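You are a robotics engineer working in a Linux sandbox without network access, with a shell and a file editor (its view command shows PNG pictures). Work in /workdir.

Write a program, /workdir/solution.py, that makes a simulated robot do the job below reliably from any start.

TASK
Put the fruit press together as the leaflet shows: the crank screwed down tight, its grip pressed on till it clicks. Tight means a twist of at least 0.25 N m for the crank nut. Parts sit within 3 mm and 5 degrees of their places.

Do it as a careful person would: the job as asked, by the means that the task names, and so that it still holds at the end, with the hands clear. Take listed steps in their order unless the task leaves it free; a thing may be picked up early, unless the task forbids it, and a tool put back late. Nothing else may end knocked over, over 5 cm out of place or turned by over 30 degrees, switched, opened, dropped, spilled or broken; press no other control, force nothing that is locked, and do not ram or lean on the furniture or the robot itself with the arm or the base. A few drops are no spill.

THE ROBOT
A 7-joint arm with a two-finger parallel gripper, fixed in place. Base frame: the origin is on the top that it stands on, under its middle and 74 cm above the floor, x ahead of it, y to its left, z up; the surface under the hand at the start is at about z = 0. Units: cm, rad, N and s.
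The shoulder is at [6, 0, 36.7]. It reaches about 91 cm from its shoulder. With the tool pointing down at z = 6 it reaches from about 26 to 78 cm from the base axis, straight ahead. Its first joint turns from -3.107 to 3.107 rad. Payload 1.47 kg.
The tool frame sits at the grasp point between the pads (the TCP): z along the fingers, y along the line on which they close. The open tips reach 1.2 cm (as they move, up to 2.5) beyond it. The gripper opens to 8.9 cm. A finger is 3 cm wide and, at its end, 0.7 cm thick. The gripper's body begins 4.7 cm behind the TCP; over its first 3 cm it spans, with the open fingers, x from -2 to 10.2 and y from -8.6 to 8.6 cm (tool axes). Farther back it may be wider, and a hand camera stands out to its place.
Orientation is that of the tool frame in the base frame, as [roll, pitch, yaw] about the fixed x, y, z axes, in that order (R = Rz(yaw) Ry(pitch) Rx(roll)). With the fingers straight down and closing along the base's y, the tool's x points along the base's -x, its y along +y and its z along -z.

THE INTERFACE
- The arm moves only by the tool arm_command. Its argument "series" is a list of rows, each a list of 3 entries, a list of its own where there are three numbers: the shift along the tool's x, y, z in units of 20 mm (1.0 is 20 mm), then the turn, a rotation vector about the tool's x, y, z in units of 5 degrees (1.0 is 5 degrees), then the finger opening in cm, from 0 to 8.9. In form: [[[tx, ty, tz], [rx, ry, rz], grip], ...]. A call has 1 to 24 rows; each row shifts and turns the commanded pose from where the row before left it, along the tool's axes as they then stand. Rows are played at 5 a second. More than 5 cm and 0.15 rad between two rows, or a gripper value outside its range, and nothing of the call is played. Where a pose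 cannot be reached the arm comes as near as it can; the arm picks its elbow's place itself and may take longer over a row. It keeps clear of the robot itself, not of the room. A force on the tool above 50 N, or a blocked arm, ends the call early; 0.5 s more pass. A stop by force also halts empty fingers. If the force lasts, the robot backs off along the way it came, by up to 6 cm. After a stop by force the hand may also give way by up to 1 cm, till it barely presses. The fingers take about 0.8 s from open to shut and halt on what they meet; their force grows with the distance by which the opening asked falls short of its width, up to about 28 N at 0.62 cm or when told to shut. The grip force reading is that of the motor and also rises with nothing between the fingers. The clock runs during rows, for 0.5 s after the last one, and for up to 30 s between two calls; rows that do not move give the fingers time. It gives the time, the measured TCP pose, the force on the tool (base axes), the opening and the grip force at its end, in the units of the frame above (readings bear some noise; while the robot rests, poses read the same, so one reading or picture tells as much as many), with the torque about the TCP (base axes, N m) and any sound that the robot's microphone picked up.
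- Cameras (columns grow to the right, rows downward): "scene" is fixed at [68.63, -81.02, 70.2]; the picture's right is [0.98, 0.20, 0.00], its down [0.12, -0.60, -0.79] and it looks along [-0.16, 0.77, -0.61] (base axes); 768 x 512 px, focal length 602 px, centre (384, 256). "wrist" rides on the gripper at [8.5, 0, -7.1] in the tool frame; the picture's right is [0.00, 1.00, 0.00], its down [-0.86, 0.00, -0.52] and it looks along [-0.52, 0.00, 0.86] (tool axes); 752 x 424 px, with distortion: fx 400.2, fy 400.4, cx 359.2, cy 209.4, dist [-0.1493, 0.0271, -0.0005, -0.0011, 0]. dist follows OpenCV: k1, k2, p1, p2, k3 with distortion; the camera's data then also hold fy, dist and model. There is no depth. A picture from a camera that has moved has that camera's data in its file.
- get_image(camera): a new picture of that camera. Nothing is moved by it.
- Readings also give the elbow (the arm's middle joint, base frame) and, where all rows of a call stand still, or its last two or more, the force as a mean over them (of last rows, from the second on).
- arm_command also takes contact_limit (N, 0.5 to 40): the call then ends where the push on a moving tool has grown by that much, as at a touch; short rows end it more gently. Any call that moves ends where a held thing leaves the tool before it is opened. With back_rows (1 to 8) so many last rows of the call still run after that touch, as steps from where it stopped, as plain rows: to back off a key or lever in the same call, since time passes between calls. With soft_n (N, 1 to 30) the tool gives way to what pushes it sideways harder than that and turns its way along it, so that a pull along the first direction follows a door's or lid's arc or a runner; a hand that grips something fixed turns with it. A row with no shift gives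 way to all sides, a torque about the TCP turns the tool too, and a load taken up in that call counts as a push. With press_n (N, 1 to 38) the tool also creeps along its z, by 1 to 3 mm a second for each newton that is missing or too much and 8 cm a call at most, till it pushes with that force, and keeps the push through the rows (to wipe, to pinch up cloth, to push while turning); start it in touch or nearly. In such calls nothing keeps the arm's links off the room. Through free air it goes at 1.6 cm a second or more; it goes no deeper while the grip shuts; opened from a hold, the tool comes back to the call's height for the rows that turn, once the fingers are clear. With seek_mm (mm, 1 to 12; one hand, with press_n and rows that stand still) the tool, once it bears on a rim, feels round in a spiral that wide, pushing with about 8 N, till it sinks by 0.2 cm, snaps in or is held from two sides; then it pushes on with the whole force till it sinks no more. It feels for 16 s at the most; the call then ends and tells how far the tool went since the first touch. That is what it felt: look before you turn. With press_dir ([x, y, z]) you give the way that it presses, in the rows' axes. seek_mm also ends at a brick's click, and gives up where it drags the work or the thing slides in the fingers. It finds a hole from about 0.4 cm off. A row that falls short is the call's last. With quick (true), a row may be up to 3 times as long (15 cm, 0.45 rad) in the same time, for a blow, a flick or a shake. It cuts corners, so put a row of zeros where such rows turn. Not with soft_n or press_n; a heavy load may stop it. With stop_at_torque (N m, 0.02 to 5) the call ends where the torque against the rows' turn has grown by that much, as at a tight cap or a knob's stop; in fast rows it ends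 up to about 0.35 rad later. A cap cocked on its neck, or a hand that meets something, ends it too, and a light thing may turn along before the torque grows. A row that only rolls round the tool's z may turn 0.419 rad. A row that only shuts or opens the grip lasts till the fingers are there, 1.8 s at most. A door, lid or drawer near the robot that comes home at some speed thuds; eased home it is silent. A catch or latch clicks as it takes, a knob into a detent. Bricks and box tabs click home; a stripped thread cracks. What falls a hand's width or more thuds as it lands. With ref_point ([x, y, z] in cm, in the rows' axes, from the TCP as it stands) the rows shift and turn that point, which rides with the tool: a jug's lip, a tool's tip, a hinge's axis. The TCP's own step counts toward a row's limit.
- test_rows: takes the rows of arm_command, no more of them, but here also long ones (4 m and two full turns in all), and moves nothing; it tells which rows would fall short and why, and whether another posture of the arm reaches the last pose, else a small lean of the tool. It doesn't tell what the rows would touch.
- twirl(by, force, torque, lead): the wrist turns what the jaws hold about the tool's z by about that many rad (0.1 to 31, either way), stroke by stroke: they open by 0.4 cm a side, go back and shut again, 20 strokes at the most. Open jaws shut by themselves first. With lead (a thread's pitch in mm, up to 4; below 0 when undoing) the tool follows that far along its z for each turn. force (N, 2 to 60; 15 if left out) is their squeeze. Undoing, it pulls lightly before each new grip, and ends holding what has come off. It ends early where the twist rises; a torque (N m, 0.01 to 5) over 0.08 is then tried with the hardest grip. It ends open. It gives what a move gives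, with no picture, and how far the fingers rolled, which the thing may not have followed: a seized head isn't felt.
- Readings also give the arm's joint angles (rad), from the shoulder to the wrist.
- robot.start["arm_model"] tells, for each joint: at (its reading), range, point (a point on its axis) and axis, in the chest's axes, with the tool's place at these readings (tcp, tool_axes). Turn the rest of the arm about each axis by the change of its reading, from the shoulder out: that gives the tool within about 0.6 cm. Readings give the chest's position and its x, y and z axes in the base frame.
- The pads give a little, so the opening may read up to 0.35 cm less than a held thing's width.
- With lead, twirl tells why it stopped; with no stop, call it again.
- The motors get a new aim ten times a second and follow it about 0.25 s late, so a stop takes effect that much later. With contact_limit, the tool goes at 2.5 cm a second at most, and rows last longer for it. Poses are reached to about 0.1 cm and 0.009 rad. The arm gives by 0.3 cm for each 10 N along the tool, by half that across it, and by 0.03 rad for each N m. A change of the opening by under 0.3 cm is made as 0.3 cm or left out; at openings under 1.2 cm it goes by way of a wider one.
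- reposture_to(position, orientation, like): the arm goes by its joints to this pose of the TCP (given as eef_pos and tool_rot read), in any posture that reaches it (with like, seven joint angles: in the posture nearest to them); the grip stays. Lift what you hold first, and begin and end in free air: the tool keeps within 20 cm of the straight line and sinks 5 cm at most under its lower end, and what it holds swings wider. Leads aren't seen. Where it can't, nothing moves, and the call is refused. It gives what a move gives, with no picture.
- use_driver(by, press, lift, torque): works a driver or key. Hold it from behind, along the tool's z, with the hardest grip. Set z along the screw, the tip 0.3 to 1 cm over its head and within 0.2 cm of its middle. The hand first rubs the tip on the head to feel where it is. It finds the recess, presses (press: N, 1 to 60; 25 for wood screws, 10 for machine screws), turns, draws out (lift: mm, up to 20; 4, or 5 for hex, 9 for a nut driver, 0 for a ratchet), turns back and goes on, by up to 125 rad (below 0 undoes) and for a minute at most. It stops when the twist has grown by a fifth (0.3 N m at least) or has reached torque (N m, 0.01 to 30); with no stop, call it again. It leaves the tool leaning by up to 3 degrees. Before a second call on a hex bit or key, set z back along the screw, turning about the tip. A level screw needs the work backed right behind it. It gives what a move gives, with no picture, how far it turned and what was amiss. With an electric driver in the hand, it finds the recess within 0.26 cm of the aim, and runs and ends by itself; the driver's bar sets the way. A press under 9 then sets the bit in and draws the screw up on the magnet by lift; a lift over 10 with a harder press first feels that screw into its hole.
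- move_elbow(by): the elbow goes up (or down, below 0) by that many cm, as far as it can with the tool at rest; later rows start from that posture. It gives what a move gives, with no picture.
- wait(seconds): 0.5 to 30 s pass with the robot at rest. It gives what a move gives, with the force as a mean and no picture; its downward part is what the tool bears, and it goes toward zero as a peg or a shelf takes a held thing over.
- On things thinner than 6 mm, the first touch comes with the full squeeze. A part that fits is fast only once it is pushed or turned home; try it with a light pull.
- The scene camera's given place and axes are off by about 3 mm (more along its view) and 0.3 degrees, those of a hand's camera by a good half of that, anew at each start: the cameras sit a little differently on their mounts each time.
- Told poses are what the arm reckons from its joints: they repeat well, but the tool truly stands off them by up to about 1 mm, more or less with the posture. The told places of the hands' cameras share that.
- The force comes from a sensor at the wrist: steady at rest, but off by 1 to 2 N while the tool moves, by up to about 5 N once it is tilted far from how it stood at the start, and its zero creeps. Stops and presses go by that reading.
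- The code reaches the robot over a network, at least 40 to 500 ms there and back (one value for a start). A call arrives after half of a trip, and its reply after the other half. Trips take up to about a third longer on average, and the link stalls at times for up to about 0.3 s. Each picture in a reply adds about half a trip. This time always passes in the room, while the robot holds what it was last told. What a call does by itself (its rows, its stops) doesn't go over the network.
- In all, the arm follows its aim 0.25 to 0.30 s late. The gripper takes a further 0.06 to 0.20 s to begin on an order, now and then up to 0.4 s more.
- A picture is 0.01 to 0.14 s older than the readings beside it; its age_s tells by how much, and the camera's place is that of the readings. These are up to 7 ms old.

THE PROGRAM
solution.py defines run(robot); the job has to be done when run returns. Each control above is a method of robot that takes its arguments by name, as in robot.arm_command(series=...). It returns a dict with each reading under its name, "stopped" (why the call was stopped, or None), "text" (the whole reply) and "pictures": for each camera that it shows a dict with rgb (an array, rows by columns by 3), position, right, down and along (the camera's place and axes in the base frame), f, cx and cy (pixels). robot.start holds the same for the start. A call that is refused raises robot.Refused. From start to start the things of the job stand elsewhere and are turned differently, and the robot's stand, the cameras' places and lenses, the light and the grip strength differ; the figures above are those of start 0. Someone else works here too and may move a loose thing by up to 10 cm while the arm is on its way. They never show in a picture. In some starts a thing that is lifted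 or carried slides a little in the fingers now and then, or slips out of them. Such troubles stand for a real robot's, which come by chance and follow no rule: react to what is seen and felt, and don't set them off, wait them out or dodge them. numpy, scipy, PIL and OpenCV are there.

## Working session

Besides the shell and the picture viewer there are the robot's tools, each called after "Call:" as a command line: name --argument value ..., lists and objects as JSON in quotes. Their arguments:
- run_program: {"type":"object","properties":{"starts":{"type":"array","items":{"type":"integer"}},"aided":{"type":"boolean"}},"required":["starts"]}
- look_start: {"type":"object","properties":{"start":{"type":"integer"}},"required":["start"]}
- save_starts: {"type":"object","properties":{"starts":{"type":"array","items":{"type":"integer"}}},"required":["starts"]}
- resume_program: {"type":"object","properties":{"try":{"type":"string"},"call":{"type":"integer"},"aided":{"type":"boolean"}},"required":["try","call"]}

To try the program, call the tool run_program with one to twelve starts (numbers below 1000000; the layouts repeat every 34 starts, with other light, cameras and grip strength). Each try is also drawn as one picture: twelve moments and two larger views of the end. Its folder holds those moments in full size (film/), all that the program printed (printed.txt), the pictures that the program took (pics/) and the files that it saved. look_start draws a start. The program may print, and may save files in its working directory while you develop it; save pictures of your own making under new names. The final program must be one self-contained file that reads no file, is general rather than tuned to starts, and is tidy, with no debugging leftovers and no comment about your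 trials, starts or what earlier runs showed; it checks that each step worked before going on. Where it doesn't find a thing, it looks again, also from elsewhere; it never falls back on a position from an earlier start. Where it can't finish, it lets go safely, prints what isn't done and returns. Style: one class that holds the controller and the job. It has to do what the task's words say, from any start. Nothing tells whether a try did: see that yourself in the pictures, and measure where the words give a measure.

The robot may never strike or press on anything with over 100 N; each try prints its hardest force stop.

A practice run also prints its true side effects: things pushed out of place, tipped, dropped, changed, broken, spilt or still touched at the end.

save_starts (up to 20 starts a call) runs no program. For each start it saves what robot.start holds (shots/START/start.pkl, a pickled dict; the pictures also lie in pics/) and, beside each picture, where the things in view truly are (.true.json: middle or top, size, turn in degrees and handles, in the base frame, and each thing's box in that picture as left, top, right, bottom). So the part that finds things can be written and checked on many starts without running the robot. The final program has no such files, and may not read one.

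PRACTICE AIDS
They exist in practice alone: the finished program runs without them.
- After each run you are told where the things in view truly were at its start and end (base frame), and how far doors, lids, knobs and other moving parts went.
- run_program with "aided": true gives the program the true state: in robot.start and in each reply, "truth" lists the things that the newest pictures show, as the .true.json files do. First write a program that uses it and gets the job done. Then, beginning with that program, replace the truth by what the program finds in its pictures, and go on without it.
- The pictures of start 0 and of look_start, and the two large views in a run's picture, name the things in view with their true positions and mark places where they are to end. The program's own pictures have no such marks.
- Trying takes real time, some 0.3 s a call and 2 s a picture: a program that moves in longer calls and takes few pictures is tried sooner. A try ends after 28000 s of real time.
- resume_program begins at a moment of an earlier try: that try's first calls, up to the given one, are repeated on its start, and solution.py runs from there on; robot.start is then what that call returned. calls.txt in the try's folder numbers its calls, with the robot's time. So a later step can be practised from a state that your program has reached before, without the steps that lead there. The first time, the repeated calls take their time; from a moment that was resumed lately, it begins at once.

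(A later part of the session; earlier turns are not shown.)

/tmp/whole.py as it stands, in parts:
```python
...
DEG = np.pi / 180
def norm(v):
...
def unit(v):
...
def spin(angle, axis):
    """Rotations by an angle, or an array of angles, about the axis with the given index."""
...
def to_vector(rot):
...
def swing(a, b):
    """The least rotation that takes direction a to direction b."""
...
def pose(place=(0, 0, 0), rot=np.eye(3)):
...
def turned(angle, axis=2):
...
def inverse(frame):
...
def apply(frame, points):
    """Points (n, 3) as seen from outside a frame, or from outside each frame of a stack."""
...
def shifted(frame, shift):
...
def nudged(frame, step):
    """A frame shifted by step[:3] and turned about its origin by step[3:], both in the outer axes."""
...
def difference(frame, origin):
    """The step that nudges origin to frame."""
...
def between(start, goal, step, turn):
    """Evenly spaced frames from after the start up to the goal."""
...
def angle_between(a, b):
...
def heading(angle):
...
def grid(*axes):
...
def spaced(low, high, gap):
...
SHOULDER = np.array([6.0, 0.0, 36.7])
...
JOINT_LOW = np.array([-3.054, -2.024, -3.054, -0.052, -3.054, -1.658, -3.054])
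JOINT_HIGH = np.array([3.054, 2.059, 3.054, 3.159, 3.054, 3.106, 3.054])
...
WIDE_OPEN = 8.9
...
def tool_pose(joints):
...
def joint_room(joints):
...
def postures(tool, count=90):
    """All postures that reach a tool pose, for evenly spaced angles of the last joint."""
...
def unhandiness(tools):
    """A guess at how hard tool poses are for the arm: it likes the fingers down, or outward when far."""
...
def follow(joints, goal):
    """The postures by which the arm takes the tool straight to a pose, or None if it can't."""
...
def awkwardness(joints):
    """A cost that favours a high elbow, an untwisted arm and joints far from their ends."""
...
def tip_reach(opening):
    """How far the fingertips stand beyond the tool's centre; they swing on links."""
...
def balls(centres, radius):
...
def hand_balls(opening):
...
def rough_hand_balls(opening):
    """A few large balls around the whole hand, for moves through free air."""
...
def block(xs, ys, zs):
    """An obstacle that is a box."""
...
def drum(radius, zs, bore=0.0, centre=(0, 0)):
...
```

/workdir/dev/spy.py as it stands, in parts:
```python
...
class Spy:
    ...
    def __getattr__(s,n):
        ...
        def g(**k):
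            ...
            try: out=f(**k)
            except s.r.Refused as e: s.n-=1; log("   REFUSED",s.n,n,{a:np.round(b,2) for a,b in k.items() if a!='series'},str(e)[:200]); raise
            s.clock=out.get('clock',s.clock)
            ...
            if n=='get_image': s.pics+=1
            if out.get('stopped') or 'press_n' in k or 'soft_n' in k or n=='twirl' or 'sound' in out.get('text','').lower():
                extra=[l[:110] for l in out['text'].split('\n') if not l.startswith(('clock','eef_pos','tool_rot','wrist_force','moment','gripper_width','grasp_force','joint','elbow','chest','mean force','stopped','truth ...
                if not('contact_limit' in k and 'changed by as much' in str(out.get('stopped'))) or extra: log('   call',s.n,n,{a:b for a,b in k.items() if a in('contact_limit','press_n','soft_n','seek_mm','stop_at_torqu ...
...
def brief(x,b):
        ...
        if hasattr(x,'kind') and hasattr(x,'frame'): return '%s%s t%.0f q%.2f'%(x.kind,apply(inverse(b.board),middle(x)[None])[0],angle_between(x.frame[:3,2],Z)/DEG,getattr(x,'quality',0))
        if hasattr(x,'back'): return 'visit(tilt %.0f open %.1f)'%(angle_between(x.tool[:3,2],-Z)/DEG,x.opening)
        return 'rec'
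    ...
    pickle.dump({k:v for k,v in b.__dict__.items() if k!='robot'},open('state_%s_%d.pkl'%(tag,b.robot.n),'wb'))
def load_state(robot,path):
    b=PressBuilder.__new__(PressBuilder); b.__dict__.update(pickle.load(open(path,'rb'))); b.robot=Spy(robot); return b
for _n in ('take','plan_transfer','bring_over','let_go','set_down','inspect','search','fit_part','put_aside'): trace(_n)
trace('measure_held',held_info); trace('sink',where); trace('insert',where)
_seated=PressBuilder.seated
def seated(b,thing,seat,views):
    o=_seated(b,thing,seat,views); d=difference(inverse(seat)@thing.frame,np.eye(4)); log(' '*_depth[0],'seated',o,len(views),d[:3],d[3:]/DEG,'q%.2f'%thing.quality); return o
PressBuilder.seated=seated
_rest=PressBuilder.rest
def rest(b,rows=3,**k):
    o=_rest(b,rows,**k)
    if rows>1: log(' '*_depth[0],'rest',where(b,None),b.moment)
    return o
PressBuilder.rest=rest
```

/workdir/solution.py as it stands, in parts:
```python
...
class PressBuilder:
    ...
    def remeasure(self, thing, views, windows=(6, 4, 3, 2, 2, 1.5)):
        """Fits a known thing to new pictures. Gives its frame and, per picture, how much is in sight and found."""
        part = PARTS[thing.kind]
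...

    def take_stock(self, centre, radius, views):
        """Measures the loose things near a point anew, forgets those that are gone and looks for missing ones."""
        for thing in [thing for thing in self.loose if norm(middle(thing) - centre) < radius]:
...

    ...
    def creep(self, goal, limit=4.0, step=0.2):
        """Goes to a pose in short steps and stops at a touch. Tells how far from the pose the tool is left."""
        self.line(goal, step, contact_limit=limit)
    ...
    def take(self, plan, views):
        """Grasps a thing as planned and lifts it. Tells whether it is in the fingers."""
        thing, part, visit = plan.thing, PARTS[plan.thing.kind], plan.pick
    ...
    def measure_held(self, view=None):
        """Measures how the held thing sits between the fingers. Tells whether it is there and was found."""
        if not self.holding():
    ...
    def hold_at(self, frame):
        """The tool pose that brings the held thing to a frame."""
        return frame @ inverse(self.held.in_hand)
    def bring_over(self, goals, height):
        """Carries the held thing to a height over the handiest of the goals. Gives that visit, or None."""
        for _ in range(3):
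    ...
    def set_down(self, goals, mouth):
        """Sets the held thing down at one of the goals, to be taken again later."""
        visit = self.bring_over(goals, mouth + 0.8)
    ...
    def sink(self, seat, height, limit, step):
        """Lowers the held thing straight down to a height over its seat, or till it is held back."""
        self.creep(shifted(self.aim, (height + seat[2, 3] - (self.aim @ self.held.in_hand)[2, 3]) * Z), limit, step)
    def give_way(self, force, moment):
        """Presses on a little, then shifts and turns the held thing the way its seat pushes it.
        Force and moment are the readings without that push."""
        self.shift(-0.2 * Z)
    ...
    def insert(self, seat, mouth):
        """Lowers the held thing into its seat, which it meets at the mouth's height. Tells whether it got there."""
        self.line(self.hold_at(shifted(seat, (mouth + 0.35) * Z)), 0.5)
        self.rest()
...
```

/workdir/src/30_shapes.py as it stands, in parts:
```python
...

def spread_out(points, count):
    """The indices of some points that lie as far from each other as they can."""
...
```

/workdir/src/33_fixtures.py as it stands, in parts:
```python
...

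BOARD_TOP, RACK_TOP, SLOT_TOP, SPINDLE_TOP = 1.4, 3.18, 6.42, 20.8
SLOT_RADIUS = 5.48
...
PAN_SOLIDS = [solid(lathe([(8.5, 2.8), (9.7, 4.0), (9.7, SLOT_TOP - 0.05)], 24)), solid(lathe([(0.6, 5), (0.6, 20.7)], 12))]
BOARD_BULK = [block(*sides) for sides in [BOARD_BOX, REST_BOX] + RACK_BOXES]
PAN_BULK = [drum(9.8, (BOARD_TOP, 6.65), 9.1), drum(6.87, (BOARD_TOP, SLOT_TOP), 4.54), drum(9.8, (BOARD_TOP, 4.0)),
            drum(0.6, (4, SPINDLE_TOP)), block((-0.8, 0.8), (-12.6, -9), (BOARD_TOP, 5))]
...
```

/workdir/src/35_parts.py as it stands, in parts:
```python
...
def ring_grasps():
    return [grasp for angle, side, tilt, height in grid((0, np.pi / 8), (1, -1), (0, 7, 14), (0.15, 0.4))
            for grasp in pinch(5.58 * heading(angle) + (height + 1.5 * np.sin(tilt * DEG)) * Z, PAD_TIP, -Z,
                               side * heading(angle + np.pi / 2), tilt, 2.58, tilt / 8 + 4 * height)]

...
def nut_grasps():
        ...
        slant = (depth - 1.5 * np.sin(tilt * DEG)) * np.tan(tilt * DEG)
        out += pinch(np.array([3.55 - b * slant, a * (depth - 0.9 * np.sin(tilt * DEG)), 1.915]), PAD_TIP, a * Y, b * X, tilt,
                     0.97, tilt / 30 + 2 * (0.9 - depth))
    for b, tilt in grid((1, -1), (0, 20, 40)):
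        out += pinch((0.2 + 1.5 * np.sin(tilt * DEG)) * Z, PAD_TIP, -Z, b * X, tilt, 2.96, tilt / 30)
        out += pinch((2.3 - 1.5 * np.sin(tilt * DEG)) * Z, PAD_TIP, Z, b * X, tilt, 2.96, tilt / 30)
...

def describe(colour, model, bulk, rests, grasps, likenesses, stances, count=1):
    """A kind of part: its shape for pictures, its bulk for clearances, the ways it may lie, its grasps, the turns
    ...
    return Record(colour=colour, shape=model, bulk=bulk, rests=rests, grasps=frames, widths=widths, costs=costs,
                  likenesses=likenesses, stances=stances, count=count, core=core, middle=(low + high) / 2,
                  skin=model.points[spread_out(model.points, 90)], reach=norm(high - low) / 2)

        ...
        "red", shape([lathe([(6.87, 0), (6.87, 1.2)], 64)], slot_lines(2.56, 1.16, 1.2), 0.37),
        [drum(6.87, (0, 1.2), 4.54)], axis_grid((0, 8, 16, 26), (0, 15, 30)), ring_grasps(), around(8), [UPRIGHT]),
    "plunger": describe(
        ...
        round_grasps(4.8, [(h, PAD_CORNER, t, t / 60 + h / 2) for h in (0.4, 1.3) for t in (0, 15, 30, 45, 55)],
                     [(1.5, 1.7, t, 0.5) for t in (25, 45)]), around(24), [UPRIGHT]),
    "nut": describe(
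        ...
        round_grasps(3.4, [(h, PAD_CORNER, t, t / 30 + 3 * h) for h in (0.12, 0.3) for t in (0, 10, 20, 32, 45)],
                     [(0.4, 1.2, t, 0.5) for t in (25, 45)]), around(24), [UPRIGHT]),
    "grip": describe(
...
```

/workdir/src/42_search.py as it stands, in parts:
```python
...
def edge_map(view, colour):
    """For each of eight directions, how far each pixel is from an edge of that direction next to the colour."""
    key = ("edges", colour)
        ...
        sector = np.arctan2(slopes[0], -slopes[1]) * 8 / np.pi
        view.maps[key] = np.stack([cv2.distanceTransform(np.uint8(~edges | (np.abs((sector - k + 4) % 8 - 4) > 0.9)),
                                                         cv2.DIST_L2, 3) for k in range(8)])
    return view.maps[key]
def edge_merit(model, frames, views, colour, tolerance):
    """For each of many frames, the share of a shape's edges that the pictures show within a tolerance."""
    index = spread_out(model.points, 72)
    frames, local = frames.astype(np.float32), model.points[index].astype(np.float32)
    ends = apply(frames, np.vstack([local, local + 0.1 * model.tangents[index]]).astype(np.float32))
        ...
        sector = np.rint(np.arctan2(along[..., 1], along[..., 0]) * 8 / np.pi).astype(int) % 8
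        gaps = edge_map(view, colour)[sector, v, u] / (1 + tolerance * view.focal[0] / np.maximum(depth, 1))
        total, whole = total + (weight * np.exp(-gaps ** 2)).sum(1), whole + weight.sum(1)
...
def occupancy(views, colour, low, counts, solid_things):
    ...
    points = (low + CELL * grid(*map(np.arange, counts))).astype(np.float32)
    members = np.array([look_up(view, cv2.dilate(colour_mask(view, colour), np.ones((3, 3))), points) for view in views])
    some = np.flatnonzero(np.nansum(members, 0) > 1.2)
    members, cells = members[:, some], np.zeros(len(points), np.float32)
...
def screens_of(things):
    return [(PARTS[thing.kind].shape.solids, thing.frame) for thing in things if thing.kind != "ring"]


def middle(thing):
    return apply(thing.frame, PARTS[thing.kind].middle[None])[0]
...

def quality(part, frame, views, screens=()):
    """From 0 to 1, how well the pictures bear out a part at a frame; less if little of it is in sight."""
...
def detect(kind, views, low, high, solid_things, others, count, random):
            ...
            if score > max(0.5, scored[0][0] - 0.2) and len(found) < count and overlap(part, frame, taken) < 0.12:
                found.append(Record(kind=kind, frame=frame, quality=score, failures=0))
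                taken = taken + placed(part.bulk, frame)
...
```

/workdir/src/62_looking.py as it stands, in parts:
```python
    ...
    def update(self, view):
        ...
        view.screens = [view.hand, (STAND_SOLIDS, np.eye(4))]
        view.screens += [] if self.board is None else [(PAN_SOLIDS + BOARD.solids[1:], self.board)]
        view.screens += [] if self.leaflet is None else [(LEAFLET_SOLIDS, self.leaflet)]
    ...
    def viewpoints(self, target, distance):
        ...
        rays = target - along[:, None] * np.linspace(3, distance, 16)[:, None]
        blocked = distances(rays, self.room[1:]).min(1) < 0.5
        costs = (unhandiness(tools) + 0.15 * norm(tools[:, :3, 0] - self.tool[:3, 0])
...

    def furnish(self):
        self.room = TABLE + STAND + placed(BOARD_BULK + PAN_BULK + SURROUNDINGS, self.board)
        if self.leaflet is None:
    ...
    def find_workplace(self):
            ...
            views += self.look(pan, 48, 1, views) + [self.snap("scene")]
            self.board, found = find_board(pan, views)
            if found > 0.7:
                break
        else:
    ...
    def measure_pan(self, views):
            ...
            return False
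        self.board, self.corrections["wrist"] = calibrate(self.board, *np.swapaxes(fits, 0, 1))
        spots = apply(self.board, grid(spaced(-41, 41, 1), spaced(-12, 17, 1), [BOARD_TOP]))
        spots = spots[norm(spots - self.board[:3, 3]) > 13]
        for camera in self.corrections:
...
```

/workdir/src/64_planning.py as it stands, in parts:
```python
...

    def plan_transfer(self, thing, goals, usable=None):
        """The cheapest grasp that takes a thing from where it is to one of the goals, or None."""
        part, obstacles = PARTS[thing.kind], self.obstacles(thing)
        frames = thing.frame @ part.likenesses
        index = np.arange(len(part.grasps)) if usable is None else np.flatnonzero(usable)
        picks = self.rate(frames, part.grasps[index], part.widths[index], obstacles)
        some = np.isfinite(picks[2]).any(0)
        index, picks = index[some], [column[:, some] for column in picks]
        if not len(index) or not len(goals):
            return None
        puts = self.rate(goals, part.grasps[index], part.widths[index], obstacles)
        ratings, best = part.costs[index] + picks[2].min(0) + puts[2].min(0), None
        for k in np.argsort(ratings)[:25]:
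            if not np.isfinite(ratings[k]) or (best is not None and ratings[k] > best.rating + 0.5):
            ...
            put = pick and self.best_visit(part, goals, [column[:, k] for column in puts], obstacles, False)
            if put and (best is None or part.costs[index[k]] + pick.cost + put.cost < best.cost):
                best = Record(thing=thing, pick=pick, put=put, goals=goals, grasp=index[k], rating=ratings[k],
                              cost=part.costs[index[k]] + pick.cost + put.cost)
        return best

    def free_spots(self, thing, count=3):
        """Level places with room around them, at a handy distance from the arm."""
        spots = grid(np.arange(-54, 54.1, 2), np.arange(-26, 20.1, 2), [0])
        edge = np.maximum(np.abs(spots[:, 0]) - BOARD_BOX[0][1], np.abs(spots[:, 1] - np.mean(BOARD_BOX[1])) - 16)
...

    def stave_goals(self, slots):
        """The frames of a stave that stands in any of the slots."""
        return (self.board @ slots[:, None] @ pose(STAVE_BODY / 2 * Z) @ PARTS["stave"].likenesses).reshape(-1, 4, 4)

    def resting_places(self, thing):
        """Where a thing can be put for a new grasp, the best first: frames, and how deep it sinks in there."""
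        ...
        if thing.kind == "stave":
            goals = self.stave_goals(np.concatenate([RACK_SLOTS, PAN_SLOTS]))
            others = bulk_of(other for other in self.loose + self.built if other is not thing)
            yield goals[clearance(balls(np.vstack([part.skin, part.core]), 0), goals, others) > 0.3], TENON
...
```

```bash
cd /workdir && cp -r src dev/src_v1 && python3 - <<'E'
def sub(p,a,b,n=1):
    s=open(p).read(); assert a in s,(p,a[:60]); open(p,'w').write(s.replace(a,b) if n==0 else s.replace(a,b,n))
# shapes
sub('src/30_shapes.py','''def spread_out(points, count):''','''def joined(pieces):
    """One shape from several; each comes with the solids that hide things and with its frame."""
    turn = {name: np.vstack([getattr(model, name) @ frame[:3, :3].T for model, _, frame in pieces])
            for name in ("tangents", "n1", "n2")}
    keep = {name: np.concatenate([getattr(model, name) for model, _, _ in pieces]) for name in ("crease", "length")}
    return Record(points=np.vstack([apply(frame, model.points) for model, _, frame in pieces]), **turn, **keep,
                  solids=[solid(apply(frame, body.corners)) for _, solids, frame in pieces for body in solids])


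def spread_out(points, count):''')
# fixtures
sub('src/33_fixtures.py','''BOARD_BULK = [block(*sides) for sides in [BOARD_BOX, REST_BOX] + RACK_BOXES]''',
'''BOARD_BULK = [block(*BOARD_BOX)] + [block(*(np.array(sides) + np.outer((0.12, 0.12, 0), (-1, 1))))
                                    for sides in [REST_BOX] + RACK_BOXES]''')
sub('src/33_fixtures.py','drum(9.8, (BOARD_TOP, 4.0)),','drum(9.8, (BOARD_TOP, PAN_FLOOR)),')
sub('src/33_fixtures.py','BOARD_TOP, RACK_TOP, SLOT_TOP, SPINDLE_TOP = 1.4, 3.18, 6.42, 20.8','BOARD_TOP, RACK_TOP, PAN_FLOOR, SLOT_TOP, SPINDLE_TOP = 1.4, 3.18, 4.8, 6.42, 20.8\nRING_SEAT, SPACER_SEAT, WASHER_SEAT, NUT_SEAT = 13.92, 16.0, 19.0, 19.8')
# parts
sub('src/35_parts.py','''    return [grasp for angle, side, tilt, height in grid((0, np.pi / 8), (1, -1), (0, 7, 14), (0.15, 0.4))
            for grasp in pinch(5.58 * heading(angle) + (height + 1.5 * np.sin(tilt * DEG)) * Z, PAD_TIP, -Z,
                               side * heading(angle + np.pi / 2), tilt, 2.58, tilt / 8 + 4 * height)]''',
'''    """By the band. On the press the hand has to lean, so that its links pass the spindle."""
    out = []
    for angle, side, tilt, height in grid((0, np.pi / 8), (1, -1), (0, 14, 18), (0.12, 0.35)):
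        along, sine = side * heading(angle + np.pi / 2), np.sin(tilt * DEG)
        out += pinch(5.58 * heading(angle) - 0.85 * sine * along + (height + 1.5 * sine) * Z, PAD_TIP, -Z, along, tilt,
                     2.58, tilt / 8 + 4 * height)
    return out


def ring_pieces():
    sector = np.vstack([radius * heading([-0.27, 0, 0.27]) + z * Z for radius in (4.8, 6.8) for z in (0.03, 1.17)])
    return [solid(corners) for corners in apply(around(12), sector)]''')
sub('src/35_parts.py','''def describe(colour, model, bulk, rests, grasps, likenesses, stances, count=1):''','''def either_way_up(height):
    return np.concatenate([around(12), around(12) @ pose(height * Z, spin(np.pi, 0)) @ turned(np.pi / 12)])


def describe(colour, model, bulk, rests, grasps, likenesses, stances, count=1, screens=None):''')
sub('src/35_parts.py','''likenesses=likenesses, stances=stances, count=count, core=core, middle=(low + high) / 2,
                  skin=model.points[spread_out(model.points, 90)], reach=norm(high - low) / 2)''','''likenesses=likenesses, stances=stances, count=count, screens=screens or model.solids, core=core,
                  middle=(low + high) / 2, skin=model.points[spread_out(model.points, 90)], reach=norm(high - low) / 2)''')
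sub('src/35_parts.py','ring_grasps(), around(8), [UPRIGHT]),','ring_grasps(), around(8), [UPRIGHT],\n        screens=ring_pieces()),')
sub('src/35_parts.py','''[(1.5, 1.7, t, 0.5) for t in (25, 45)]), around(24), [UPRIGHT]),''','''[(1.5, 1.7, t, 0.5) for t in (25, 45)]), np.concatenate([around(24), around(24) @ pose(3 * Z, spin(np.pi, 0))]),
        [UPRIGHT]),''')
sub('src/35_parts.py','''[(0.4, 1.2, t, 0.5) for t in (25, 45)]), around(24), [UPRIGHT]),''','''[(0.4, 1.2, t, 0.5) for t in (25, 45)]), np.concatenate([around(24), around(24) @ pose(0.8 * Z, spin(np.pi, 0))]),
        [UPRIGHT]),''')
sub('src/35_parts.py','''    return np.concatenate([around(12), around(12) @ pose(height * Z, spin(np.pi, 0)) @ turned(np.pi / 12)])''','''    return np.concatenate([around(24), around(24) @ pose(height * Z, spin(np.pi, 0))])''')
sub('src/35_parts.py','np.concatenate([around(24), around(24) @ pose(3 * Z, spin(np.pi, 0))]),\n        [UPRIGHT]),','either_way_up(3), [UPRIGHT]),')
sub('src/35_parts.py','np.concatenate([around(24), around(24) @ pose(0.8 * Z, spin(np.pi, 0))]),\n        [UPRIGHT]),','either_way_up(0.8), [UPRIGHT]),')
sub('src/35_parts.py','''a * (depth - 0.9 * np.sin(tilt * DEG)), 1.915]), PAD_TIP, a * Y, b * X, tilt,
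                     0.97,''','''a * (depth - 0.9 * np.sin(tilt * DEG)), 1.905]), PAD_TIP, a * Y, b * X, tilt,
                     1.05,''')
sub('src/35_parts.py','''tilt, 2.96, tilt / 30)''','''tilt, 3.0, tilt / 30)''',0)
sub('src/35_parts.py','np.array([3.55 - b * slant','np.array([3.62 - b * slant')
# search: memory
sub('src/42_search.py','''        view.maps[key] = np.stack([cv2.distanceTransform(np.uint8(~edges | (np.abs((sector - k + 4) % 8 - 4) > 0.9)),
                                                         cv2.DIST_L2, 3) for k in range(8)])''','''        gaps = (cv2.distanceTransform(np.uint8(~edges | (np.abs((sector - k + 4) % 8 - 4) > 0.9)), cv2.DIST_L2, 3)
                for k in range(8))
        view.maps[key] = np.stack([np.uint8(np.minimum(4 * gap, 255)) for gap in gaps])''')
sub('src/42_search.py','how far each pixel is from an edge of that direction next to the colour.','how many quarter pixels it is to an edge of that direction next to the colour.')
sub('src/42_search.py','gaps = edge_map(view, colour)[sector, v, u] / (1 +','gaps = edge_map(view, colour)[sector, v, u] / 4 / (1 +')
sub('src/42_search.py','''    index = spread_out(model.points, 72)
    frames, local''','''    if len(frames) > 2000:
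        return np.concatenate([edge_merit(model, half, views, colour, tolerance) for half in np.array_split(frames, 2)])
    index = spread_out(model.points, 72)
    frames, local''')
sub('src/42_search.py','''    members = np.array([look_up(view, cv2.dilate(colour_mask(view, colour), np.ones((3, 3))), points) for view in views])
''','''    masks = [cv2.dilate(colour_mask(view, colour), np.ones((3, 3))) for view in views]
    members = np.array([np.concatenate([look_up(view, mask, chunk) for chunk in np.array_split(points, 16)])
                        for view, mask in zip(views, masks)])
''')
sub('src/42_search.py','''[(PARTS[thing.kind].shape.solids, thing.frame) for thing in things if thing.kind != "ring"]''','''[(PARTS[thing.kind].screens, thing.frame) for thing in things]''')
sub('src/42_search.py','''def middle(thing):''','''def new_thing(kind, frame, quality=1.0):
    return Record(kind=kind, frame=frame, quality=quality, tries=0)


def middle(thing):''')
sub('src/42_search.py','found.append(Record(kind=kind, frame=frame, quality=score, failures=0))','found.append(new_thing(kind, frame, score))')
sub('src/42_search.py','''def quality(part, frame, views, screens=()):''','''def top_points(thing):
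    """Points on top of a thing, first those by which it can best be slid along: low and near its middle."""
    part = PARTS[thing.kind]
    core = apply(thing.frame, part.core)
    columns = np.vstack([core, (core + core[0]) / 2])[:, None] + np.arange(12, -0.1, -0.05)[:, None] * Z
    inside = distances(columns, bulk_of([thing])) < 0
    tops = columns[np.arange(len(columns)), inside.argmax(1)][inside.any(1)]
    return tops[np.argsort(norm((tops - middle(thing))[:, :2]) + 0.5 * tops[:, 2])]


def quality(part, frame, views, screens=()):''')
E
cat > src/60_motion.py <<'E'
# ------------------------------------------------------------------------------------------------ the job

ABOVE_PARTS = [block((-200, 200), (-200, 200), (-50, 13))]
ABOVE_ALL = [block((-200, 200), (-200, 200), (-50, 24))]
AIR = 2.5
ARM_MARGIN = 1.0
STAND_OFF = 5.0
STARTING_TURN = 0.5
CRANK_OPENING, CRANK_PLAY = 3.6, 0.6
TIGHT = 0.42


class PressBuilder:
    """Moves the arm, looks through the cameras and builds the press."""

    def __init__(self, robot):
        self.robot = robot
        self.note(robot.start)
        self.aim, self.opening = self.tool, WIDE_OPEN
        self.mount = inverse(self.tool) @ make_view(robot.start["pictures"]["wrist"]).frame
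        self.corrections = {"wrist": np.eye(4), "scene": np.eye(4)}
        self.whites = {}
        self.random = np.random.default_rng(0)
        self.board = self.pan = self.leaflet = self.held = None
        self.room = ABOVE_ALL + STAND
        self.loose, self.built, self.last_seen = [], [], {}

    # Moving

    def note(self, reply):
        self.tool = pose(reply["eef_pos"], Rotation.from_euler("xyz", reply["tool_rot"]).as_matrix())
        self.joints = np.array(reply["joint angles"], float)
        self.force, self.moment = np.array(reply["wrist_force"], float), np.array(reply["moment"], float)
        self.width, self.stopped, self.reply = reply["gripper_width"], reply.get("stopped") or "", reply["text"]
        if self.stopped and "left the tool" in self.stopped:
            self.lose_held()

    def lose_held(self):
        if self.held is not None:
            self.last_seen[self.held.kind] = np.append(self.tool[:2, 3], 2)
        self.held = None

    def play(self, goals, **options):
        """Takes the tool through closely spaced poses. Tells whether it got to the last without a stop."""
        for first in range(0, len(goals), 24):
            rows = []
            for goal in goals[first:first + 24]:
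                step, self.aim = inverse(self.aim) @ goal, goal
                rows.append([(step[:3, 3] / 2).tolist(), (to_vector(step[:3, :3]) / DEG / 5).tolist(), float(self.opening)])
            self.note(self.robot.arm_command(series=rows, **options))
            ended = bool(self.stopped) or "out of reach" in self.reply
            if ended or "press_n" in options or norm(self.tool[:3, 3] - self.aim[:3, 3]) > 0.3 + 0.035 * norm(self.force):
                self.aim = self.tool
            if ended:
                return False
        return True

    def line(self, goal, step=2.0, turn=0.1, **options):
        """Goes straight to a pose; in shorter steps where the folded arm halts by itself."""
        for share in (1, 0.4, 0.2):
            arrived = self.play(between(self.aim, goal, share * step, share * turn), **options)
            if "robot's body" not in self.stopped:
                break
        return arrived

    def shift(self, vector, step=2.0, **options):
        return self.line(shifted(self.aim, vector), step, **options)

    def roll(self, angle, step, **options):
        return self.play(self.aim @ turned(np.linspace(0, angle, int(abs(angle) / step) + 2)[1:]), **options)

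    def rest(self, rows=3, **options):
        return self.play([self.aim] * rows, **options)

    def downward(self, force):
        """The options for pressing straight down."""
        return {"press_n": force, "press_dir": (-self.aim[2, :3]).tolist()}

    def fingers(self, opening):
        self.opening = float(np.clip(opening, 0, WIDE_OPEN))
        self.rest(1)

    def obstacles(self, without=None):
        return (self.room + bulk_of(thing for thing in self.built if thing is not without)
                + swollen(bulk_of(thing for thing in self.loose if thing is not without), 0.12))

    def airspace(self):
        """What a move through free air has to stay away from."""
        press = [] if self.pan is None else placed([drum(6.0, (0, SPINDLE_TOP))], self.pan)
        return self.room + ABOVE_PARTS + press + bulk_of(self.built + self.loose)

    def cloud(self):
        """Balls around the hand and what it holds."""
        if self.held is None:
            return rough_hand_balls(self.opening)
        return np.vstack([rough_hand_balls(self.width), balls(apply(self.held.in_hand, PARTS[self.held.kind].skin), 0.2)])

    def leeway(self, joints, cloud, obstacles):
        """How much room the arm and the hand have in each posture. A held thing is kept over the table."""
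        tools = tool_pose(joints)
        gaps = np.minimum(arm_clearance(joints, cloud, obstacles), clearance(cloud, tools, obstacles))
        return gaps if self.held is None else np.minimum(gaps, (inverse(self.board) @ tools)[..., 1, 3] + 28)

    def choose_postures(self, tool, cloud, obstacles, margin):
        """The postures for a tool pose that keep the arm clear, with their costs, the best first."""
        joints = postures(tool)
        if not len(joints):
            return joints, np.zeros(0)
        gaps = arm_clearance(joints, cloud, obstacles)
        costs = awkwardness(joints) + 0.15 * np.maximum(5 - gaps, 0) + 0.12 * norm(joints - self.joints)
        order = [k for k in np.argsort(costs) if gaps[k] > margin]
        return joints[order], costs[order]

    def find_route(self, goal):
        """Postures between which the joints can move evenly from here to the goal, or None."""
        cloud, obstacles, start = self.cloud(), self.airspace(), self.joints
        slack = np.minimum(self.leeway(np.array([start, goal]), cloud, obstacles) - 0.3, AIR)

        def free(a, b):
            path = np.linspace(a, b, int(np.abs(b - a).max() / 0.07) + 3)
            needed = np.minimum(slack[0] + 2 * norm(path - start), slack[1] + 2 * norm(path - goal))
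            return all((self.leeway(path[k::3], cloud, obstacles) > np.minimum(needed[k::3], AIR)).all() for k in range(3))

        if free(start, goal):
            return [goal]
        for spread in (0.3, 0.7):
            vias = start + self.random.uniform(0, 1, (200, 1)) * (goal - start) + self.random.normal(0, spread, (200, 7))
            vias = vias[(joint_room(vias) > 0.15) & (vias[:, 3] > 0.4)]
            vias = vias[self.leeway(vias, cloud, obstacles) > AIR + 1.5]
            firsts, lasts = [], []
            for via in vias[np.argsort(norm(vias - start) + norm(vias - goal))][:40]:
                ahead, behind = free(start, via), free(via, goal)
                if ahead and behind:
                    return [via, goal]
                firsts, lasts = firsts + [via] * ahead, lasts + [via] * behind
            pairs = sorted(((a, b) for a in firsts for b in lasts),
                           key=lambda pair: norm(np.diff([start, *pair, goal], axis=0)).sum())
            for a, b in pairs[:40]:
                if free(a, b):
                    return [a, b, goal]
        return None

    def headroom(self, tool, cloud):
        """How far the tool has to rise from a pose to be in free air."""
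        rises = np.arange(0, 36, 1.0)
        gaps = clearance(cloud, shifted(tool + 0 * rises[:, None, None], rises[:, None] * Z), self.airspace())
        return rises[(gaps > min(AIR, gaps.max()) - 0.2).argmax()]

    def get_clear(self):
        """Takes the hand up into free air. Where something is over it, it steps back or aside first."""
        cloud, hand, obstacles = self.cloud(), hand_balls(self.width), self.obstacles()
        ways = (-self.tool[:3, 2], unit((self.tool[:3, 3] - SHOULDER) * [1, 1, 0]), self.tool[:3, 0], -self.tool[:3, 0])
        steps = [0 * Z] + [length * way for length in (2, 5) for way in ways]
        for _ in range(4):
            if self.board is None or self.headroom(self.aim, cloud) == 0:
                return True
            asides = [shifted(self.aim, step) for step in steps]
            tops = [shifted(aside, self.headroom(aside, cloud) * Z) for aside in asides]
            gaps = np.array([clearance(hand, np.concatenate([np.linspace(self.aim, a, 5), np.linspace(a, top, 24)]),
                                       obstacles, 2.0).min() for a, top in zip(asides, tops)])
            k = (gaps > min(gaps.max() - 0.05, 0.3)).argmax()
            care = {"contact_limit": 12} if gaps[k] < 1.5 else {}
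            if not steps.pop(k).any() or self.line(asides[k], 1.0, **care):
                self.line(tops[k], 3.0, **care)
        return self.headroom(self.aim, cloud) == 0

    def reposture(self, joints, tool):
        """Goes to a nearby posture and its tool pose: by the joints or, if that is refused, by the same way in rows."""
        try:
            self.note(self.robot.reposture_to(position=tool[:3, 3].tolist(), like=joints.tolist(),
                                              orientation=Rotation.from_matrix(tool[:3, :3]).as_euler("xyz").tolist()))
        except self.robot.Refused:
            way = [self.aim, *tool_pose(np.linspace(self.joints, joints, 7)[1:-1]), tool]
            return self.play(sum((between(a, b, 3.0, 0.12) for a, b in zip(way, way[1:])), []))
        self.aim = self.tool if self.stopped else tool
        return not self.stopped

    def travel(self, goal, tool):
        """Goes through free air to a posture and its tool pose."""
        self.get_clear()
        route = self.find_route(goal)
        for stop in route or []:
            for joints in np.linspace(self.joints, stop, int(np.abs(stop - self.joints).max() / 1.0) + 2)[1:]:
                if not self.reposture(joints, tool if np.allclose(joints, goal) else tool_pose(joints)):
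                    return False
        return route is not None

    def go(self, tool):
        """Goes to a tool pose in free air, in any good posture."""
        cloud, obstacles = self.cloud(), self.airspace()
        if clearance(cloud, tool, obstacles) < AIR:
            return False
        joints, _ = self.choose_postures(tool, cloud, obstacles, AIR)
        return len(joints) > 0 and self.travel(joints[0], tool)

E
python3 - <<'E'
def sub(p,a,b,n=1):
    s=open(p).read(); assert a in s,(p,a[:60]); open(p,'w').write(s.replace(a,b) if n==0 else s.replace(a,b,n))
p='/workdir/src/62_looking.py'
sub(p,'''        view.screens += [] if self.board is None else [(PAN_SOLIDS + BOARD.solids[1:], self.board)]''','''        view.screens += [] if self.board is None else [(PAN_SOLIDS, self.pan), (BOARD.solids[1:], self.board)]''')
sub(p,'''        self.room = TABLE + STAND + placed(BOARD_BULK + PAN_BULK + SURROUNDINGS, self.board)''','''        self.room = TABLE + STAND + placed(BOARD_BULK + SURROUNDINGS, self.board) + placed(PAN_BULK, self.pan)''')
sub(p,'''            self.board, found = find_board(pan, views)
''','''            self.board, found = find_board(pan, views)
            self.pan = self.board
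''')
sub(p,'''*np.swapaxes(fits, 0, 1))
''','''*np.swapaxes(fits, 0, 1))
        self.pan = self.board
''')
sub(p,'''    def furnish(self):''','''    def on_press(self, height):
        return self.pan[:3, 3] + height * Z

    def furnish(self):''')
sub(p,'''        blocked = distances(rays, self.room[1:]).min(1) < 0.5''','''        blocked = distances(rays[:, norm(rays[0] - target) > 4 * (target[2] > 6)], self.room[1:]).min(1) < 0.5''')
sub(p,'''distances(rays[:, norm(rays[0] - target) > 4 * (target[2] > 6)], self.room[1:])''','''distances(rays, self.room[1:])''')
E
cat > src/63_finding.py <<'E'
    # Keeping track of the parts

    def missing(self, kind):
        return PARTS[kind].count - sum(thing.kind == kind for thing in self.loose + self.built + [self.held] if thing)

    def remeasure(self, thing, views, windows=(6, 4, 3, 2, 2, 1.5), hold=stiffness(0.5, 0.15)):
        """Fits a known thing to new pictures. Gives its frame and, per picture, how much is in sight and found."""
        part = PARTS[thing.kind]
        screens = screens_of(other for other in self.loose + self.built if other is not thing)
        prior = (thing.frame, about(hold, middle(thing) - thing.frame[:3, 3]))
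        frame = fit(part.shape, thing.frame, views, part.colour, windows, prior, screens)
        return frame, support(part.shape, frame, views, part.colour, screens).T

    def take_stock(self, centre, radius, views):
        """Measures the loose things near a point anew, forgets those that are gone and looks for missing ones."""
        for thing in [thing for thing in self.loose if norm(middle(thing) - centre) < radius]:
            frame, (share, found) = self.remeasure(thing, views)
            if share.sum() > 0.8:
                thing.frame, thing.quality = frame, share @ found / (share.sum() + 0.1)
                if thing.quality < 0.55:
                    self.forget(thing)
        low, high = np.append(centre[:2] - radius, 0.2), np.append(centre[:2] + radius, min(centre[2] + 15, 28))
        for kind in PARTS:
            if self.missing(kind) > 0:
                self.loose += detect(kind, views, low, high, self.room + swollen(STAND, 1.0), self.loose + self.built,
                                     self.missing(kind), self.random)

    def forget(self, thing):
        self.loose = [other for other in self.loose if other is not thing]
        self.built = [other for other in self.built if other is not thing]
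        self.last_seen[thing.kind] = middle(thing)

    def inspect(self, centre, radius, distance, count):
        views = self.look(centre, distance, count)
        if len(views) > 1:
            self.take_stock(centre, radius, views)

    def survey(self):
        self.inspect(self.on_board(28, 2, 2), 27, 38, 3)
        self.inspect(self.on_board(-26, 4, 2), 29, 38, 4)

    def search(self, kind):
        """Looks over the table, from where a kind of part was last seen outward, till one more turns up."""
        known = sum(thing.kind == kind for thing in self.loose)
        start = self.last_seen.get(kind, self.on_board(-28 if kind in ("stave", "washer", "grip") else 28, 4, 2))
        centres = apply(self.board, grid(np.arange(-54, 55, 18), (-26, -8, 10, 28), [2]))
        centres = centres[(distances(centres + 6 * Z, self.room[1:]) > 0) & (norm((centres - SHOULDER)[:, :2]) < 88)]
        for centre in [start, *centres[np.argsort(norm(centres - start))]]:
            self.inspect(centre, 17, 31, 3)
            if sum(thing.kind == kind for thing in self.loose) > known:
                return True
        return False

    # Keeping track of the press, which stands loose on the board

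    def press_shape(self):
        return joined([(PAN, PAN.solids, np.eye(4))]
                      + [(PARTS[thing.kind].shape, PARTS[thing.kind].screens, inverse(self.pan) @ thing.frame)
                         for thing in self.built])

    def fit_press(self, model, frame, views, hold):
        """Fits the press to pictures. Gives its frame, how much of it is in sight and the share of that found."""
        for view in views:
            view.screens = [view.hand] + screens_of(self.loose)
            view.screens += [(PARTS[self.held.kind].screens, view.tool @ self.held.in_hand)] if self.held else []
        frame = fit(model, frame, views, None, (10, 8, 6, 4, 3, 2, 2), (frame, hold))
        share, found = support(model, frame, views, slack=2.5).T
        return frame, share.sum(), share @ found / (share.sum() + 1e-6)

    def press_offset(self, view):
        """By how much the press stands off its known place as the hand sees it now; None if it isn't there."""
        frame, share, found = self.fit_press(self.press_shape(), self.pan, [view], stiffness(0.15, 0.002))
        offset = frame[:3, 3] - self.pan[:3, 3]
        if share > 0.15 and (found < 0.35 or norm(offset) > 0.5):
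            return None
        return offset * (share > 0.08 and found > 0.5)

    def find_press(self):
        """Measures anew where the press stands."""
        views, model = self.look(self.on_press(8), 34, 3), self.press_shape()
        frames = nudged(self.pan, grid(spaced(-11, 11, 0.6), spaced(-11, 11, 0.6), [0], [0], [0], spaced(-0.3, 0.3, 0.1)))
        frames = [self.pan, *frames[np.argsort(-edge_merit(model, frames, views, None, 0.4))[:4]]]
        hold = stiffness(np.array([1, 1, 0.001]), np.array([1e-4, 1e-4, 0.1]))
        frame, _, found = max((self.fit_press(model, frame, views, hold) for frame in frames), key=lambda result: result[2])
        if found > 0.45:
            for thing in self.built + [thing for thing in self.loose if norm((middle(thing) - self.pan[:3, 3])[:2]) < 9]:
                thing.frame = frame @ inverse(self.pan) @ thing.frame
            self.pan = frame
            self.furnish()

E
python3 - <<'E'
def sub(p,a,b,n=1):
    s=open(p).read(); assert a in s,(p,a[:60]); open(p,'w').write(s.replace(a,b) if n==0 else s.replace(a,b,n))
p='/workdir/src/64_planning.py'
sub(p,'''    def plan_transfer(self, thing, goals, usable=None):
        """The cheapest grasp that takes a thing from where it is to one of the goals, or None."""
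        part, obstacles = PARTS[thing.kind], self.obstacles(thing)
        frames = thing.frame @ part.likenesses
        index = np.arange(len(part.grasps)) if usable is None else np.flatnonzero(usable)
        picks = self.rate(frames, part.grasps[index], part.widths[index], obstacles)
        some = np.isfinite(picks[2]).any(0)
        index, picks = index[some], [column[:, some] for column in picks]
        if not len(index) or not len(goals):
            return None
        puts = self.rate(goals, part.grasps[index], part.widths[index], obstacles)
        ratings, best = part.costs[index] + picks[2].min(0) + puts[2].min(0), None
''','''    def grasp_cost(self, thing, frame):
        """The cost of the best of the plain grasps on a thing, were it at a frame."""
        part = PARTS[thing.kind]
        plain = part.costs < 0.8
        frames = frame @ part.likenesses[::1 + len(part.likenesses) // 16]
        return (part.costs[plain] + self.rate(frames, part.grasps[plain], part.widths[plain], self.obstacles(thing))[2]).min()

    def plan_transfer(self, thing, goals):
        """The cheapest grasp that takes a thing from where it is to one of the goals, or None.
        The more often the thing was tried, the more the choice is left to chance."""
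        part, obstacles = PARTS[thing.kind], self.obstacles(thing)
        frames = thing.frame @ part.likenesses
        picks = self.rate(frames, part.grasps, part.widths, obstacles)
        index = np.flatnonzero(np.isfinite(picks[2]).any(0))
        if not len(index) or not len(goals):
            return None
        picks, puts = [column[:, index] for column in picks], self.rate(goals, part.grasps[index], part.widths[index], obstacles)
        costs = part.costs[index] + self.random.uniform(0, min(thing.tries, 3), len(index))
        ratings, best = costs + picks[2].min(0) + puts[2].min(0), None
''')
sub(p,'''            if put and (best is None or part.costs[index[k]] + pick.cost + put.cost < best.cost):
                best = Record(thing=thing, pick=pick, put=put, goals=goals, grasp=index[k], rating=ratings[k],
                              cost=part.costs[index[k]] + pick.cost + put.cost)
        return best
''','''            if put and (best is None or costs[k] + pick.cost + put.cost < best.cost):
                best = Record(thing=thing, pick=pick, put=put, grasp=index[k], rating=ratings[k],
                              cost=costs[k] + pick.cost + put.cost)
        return best

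    def plan_touch(self, thing, points, shift, tilts):
        """How to set the shut fingers down on a thing, at one of the points, and move them on by a shift."""
        choices = grid(range(len(points)), np.arange(0, 2 * np.pi, np.pi / 8), tilts)
        tools = np.array([frame for k, angle, tilt in choices
                          for frame, _, _ in pinch(points[int(k)], PAD_CORNER if tilt else PAD_TIP, -Z, heading(angle), tilt, 0, 0)])
        costs = unhandiness(tools) + np.repeat(choices @ [0.15, 0, 0.02], 2)
        hand, rough, obstacles = hand_balls(0), rough_hand_balls(0), self.obstacles(thing)
        order = np.argsort(costs)[:600]
        order = order[clearance(hand, shifted(tools[order], 0.4 * Z), obstacles + bulk_of([thing]), 1.0) > 0.15]
        for tool in tools[order[:60]]:
            ends = [tool, shifted(tool, shift)]
            start, finish = (shifted(end, self.headroom(end, rough) * Z) for end in ends)
            way = np.concatenate([np.linspace(a, b, 12) for a, b in ((start, tool), ends, (ends[1], finish))])
            if clearance(hand, way, obstacles, 1.0).min() < 0.15:
                continue
            for joints in self.choose_postures(tool, rough, obstacles, ARM_MARGIN)[0][:1]:
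                legs = [follow(joints, goal) for goal in (start, ends[1], finish)]
                if all(leg is not None for leg in legs) and arm_clearance(np.concatenate(legs), rough, obstacles).min() > ARM_MARGIN:
                    return Record(tool=tool, start=start, joints=legs[0][-1], shift=shift)
        return None

    def plan_slide(self, thing):
        """How to slide a thing to where the fingers have room around it, or None."""
        part, obstacles = PARTS[thing.kind], self.obstacles(thing)
        points = apply(thing.frame, np.vstack([part.skin, part.core]))
        allowed = np.minimum(distances(points, obstacles), 0) - 0.12
        shifts, costs = [], []
        for way in heading(np.arange(16) * np.pi / 8) @ self.board[:3, :3].T:
            lengths = np.arange(0.5, 18.1, 0.5)
            stuck = (distances(points + lengths[:, None, None] * way, obstacles) < allowed).any(1)
            for length in (length for length in (1, 2, 3.5, 6, 9, 13, 18) if not stuck[lengths <= length].any()):
                moved = points + length * way
                lowest = moved[moved[:, 2] < moved[:, 2].min() + 0.3]
                footing = np.mean(distances(lowest, self.room) < 0.6)
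                room = np.minimum(distances(moved[moved[:, 2] > moved[:, 2].mean()] + 0.6 * Z, obstacles), 1.0).min()
                shifts.append(length * way)
                costs.append(min(self.grasp_cost(thing, shifted(thing.frame, 0.7 * length * way)), 5) / 2
                             + min(self.grasp_cost(thing, shifted(thing.frame, length * way)), 8)
                             + 0.12 * length + 2 * (1 - footing) - room + self.random.uniform(0, 0.3 * thing.tries))
        plans = (self.plan_touch(thing, top_points(thing)[:8], shifts[k], (0, 20, 40, 55)) for k in np.argsort(costs)[:6])
        return next((plan for plan in plans if plan), None)
''')
sub(p,'''    def stave_goals(self, slots):
        """The frames of a stave that stands in any of the slots."""
        return (self.board @ slots[:, None] @ pose(STAVE_BODY / 2 * Z) @ PARTS["stave"].likenesses).reshape(-1, 4, 4)

''','')
sub(p,'''            goals = self.stave_goals(np.concatenate([RACK_SLOTS, PAN_SLOTS]))
''','''            first_half_open = sum(other.kind == "stave" for other in self.built) < 4
            goals = stave_seats(np.concatenate([self.board @ RACK_SLOTS, self.pan @ PAN_SLOTS[:4 if first_half_open else 8]]))
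''')
sub(p,'''    def free_spots(self, thing, count=3):''','''    def free_spots(self, thing, count=3):''')
sub(p,'''spots = grid(np.arange(-54, 54.1, 2), np.arange(-26, 20.1, 2), [0])''','''spots = grid(np.arange(-54, 54.1, 2), np.arange(-22, 20.1, 2), [0])''')
s=open('/workdir/src/35_parts.py').read().rstrip('\n')+'''


def stave_seats(slots):
    """The frames of a stave that stands in any of the slots."""
    return (slots[:, None] @ pose(STAVE_BODY / 2 * Z) @ PARTS["stave"].likenesses).reshape(-1, 4, 4)


'''
open('/workdir/src/35_parts.py','w').write(s)
E
cat > src/66_handling.py <<'E'
    # Taking and putting

    def creep(self, goal, limit=4.0, step=0.2):
        """Goes to a pose in short steps and stops at a touch. Tells how far from the pose the tool is left."""
        return 0.0 if self.line(goal, step, contact_limit=limit) else norm(goal[:3, 3] - self.tool[:3, 3])

    def withdraw(self):
        self.line(self.aim @ pose(-STAND_OFF * Z), 1.0, contact_limit=12)

    def sight(self, thing):
        """By how much a thing lies off its known place as the hand sees it now; None if it isn't there."""
        view, before = self.snap(), middle(thing)
        axes = swing(Z, unit(before - view.frame[:3, 3]))
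        frame, (share, found) = self.remeasure(thing, [view], (12, 8, 6, 4, 3, 2, 2), stiffness(np.array([0.4, 0.4, 0.05]), 0.03, axes))
        if share[0] < 0.2:
            return np.zeros(3)
        offset = middle(new_thing(thing.kind, frame)) - before
        return offset if found[0] > 0.45 and norm(offset) < 0.7 else None

    def close_on(self, tool, width):
        """Feels its way to a grasp and shuts the fingers. Tells whether they hold something of that width."""
        if self.creep(tool @ pose(-0.8 * Z), 6.0, 0.45) > 0 or self.creep(tool, step=0.16) > 0.35:
            return False
        if self.stopped:
            self.shift(0.15 * Z)
        self.fingers(width - 0.9)
        return -0.55 < self.width - width < 0.3

    def take(self, plan):
        """Grasps a thing as planned and lifts it. Tells whether it is in the fingers."""
        thing, part, visit = plan.thing, PARTS[plan.thing.kind], plan.pick
        thing.frame = visit.frame
        self.get_clear()
        self.fingers(visit.opening)
        if not (self.travel(visit.joints, visit.start) and self.line(visit.back, 1.5, contact_limit=10)):
            return False
        offset = self.sight(thing)
        if offset is None:
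            return False
        if not self.close_on(shifted(visit.tool, offset), part.widths[plan.grasp]):
            self.fingers(visit.opening)
            self.withdraw()
            return False
        self.forget(thing)
        self.held = Record(kind=thing.kind, in_hand=inverse(part.grasps[plan.grasp]), width=self.width)
        self.shift(3 * Z, 0.5, contact_limit=15)
        self.get_clear()
        return self.measure_held()

    def holding(self):
        if self.held is not None and self.width < self.opening + 0.25:
            self.lose_held()
        return self.held is not None

    def measure_held(self, view=None):
        """Measures how the held thing sits between the fingers. Tells whether it is there and was found."""
        if not self.holding():
            return False
        held, part, view = self.held, PARTS[self.held.kind], view or self.snap()
        screens, centre = screens_of(self.built), pose(view.tool[:3, 3] + view.tool[:3, 2] * (tip_reach(self.width) - 1))
        local = inverse(view.tool @ held.in_hand) @ centre
        best = None
        for spread in (1, 6):
            frame = view.tool @ held.in_hand
            if spread > 1:
                steps = grid(spaced(-1.5, 1.5, 0.25), [0], spaced(-1, 2, 0.25), [0], spaced(-1.2, 1.2, 0.05), [0])
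                steps = (steps.reshape(-1, 2, 3) @ view.tool[:3, :3].T).reshape(-1, 6)
                frames = nudged(centre, steps) @ inverse(local)
                frame = frames[edge_merit(part.shape, frames, [view], part.colour, 0.1).argmax()]
            hold = stiffness(np.array([0.1 * spread, 0.05, 0.1 * spread]), np.array([0.015, 0.04 * spread, 0.015]), view.tool[:3, :3])
            frame = fit(part.shape, frame, [view], part.colour, (8, 6, 4, 3, 2, 2, 1.5),
                        (frame, about(hold, centre[:3, 3] - frame[:3, 3])), screens)
            found = support(part.shape, frame, [view], part.colour, screens)[0, 1]
            best = (found, frame) if best is None or found > best[0] + 0.08 else best
            if found > 0.75:
                break
        held.quality = best[0]
        if held.quality > 0.5:
            held.in_hand = inverse(view.tool) @ best[1]
        return held.quality > 0.5

    def plan_put(self, goals):
        part, obstacles = PARTS[self.held.kind], self.obstacles()
        rated = self.rate(goals, inverse(self.held.in_hand)[None], np.array([self.held.width + 0.15]), obstacles)
        return self.best_visit(part, goals, [column[:, 0] for column in rated], obstacles, False)

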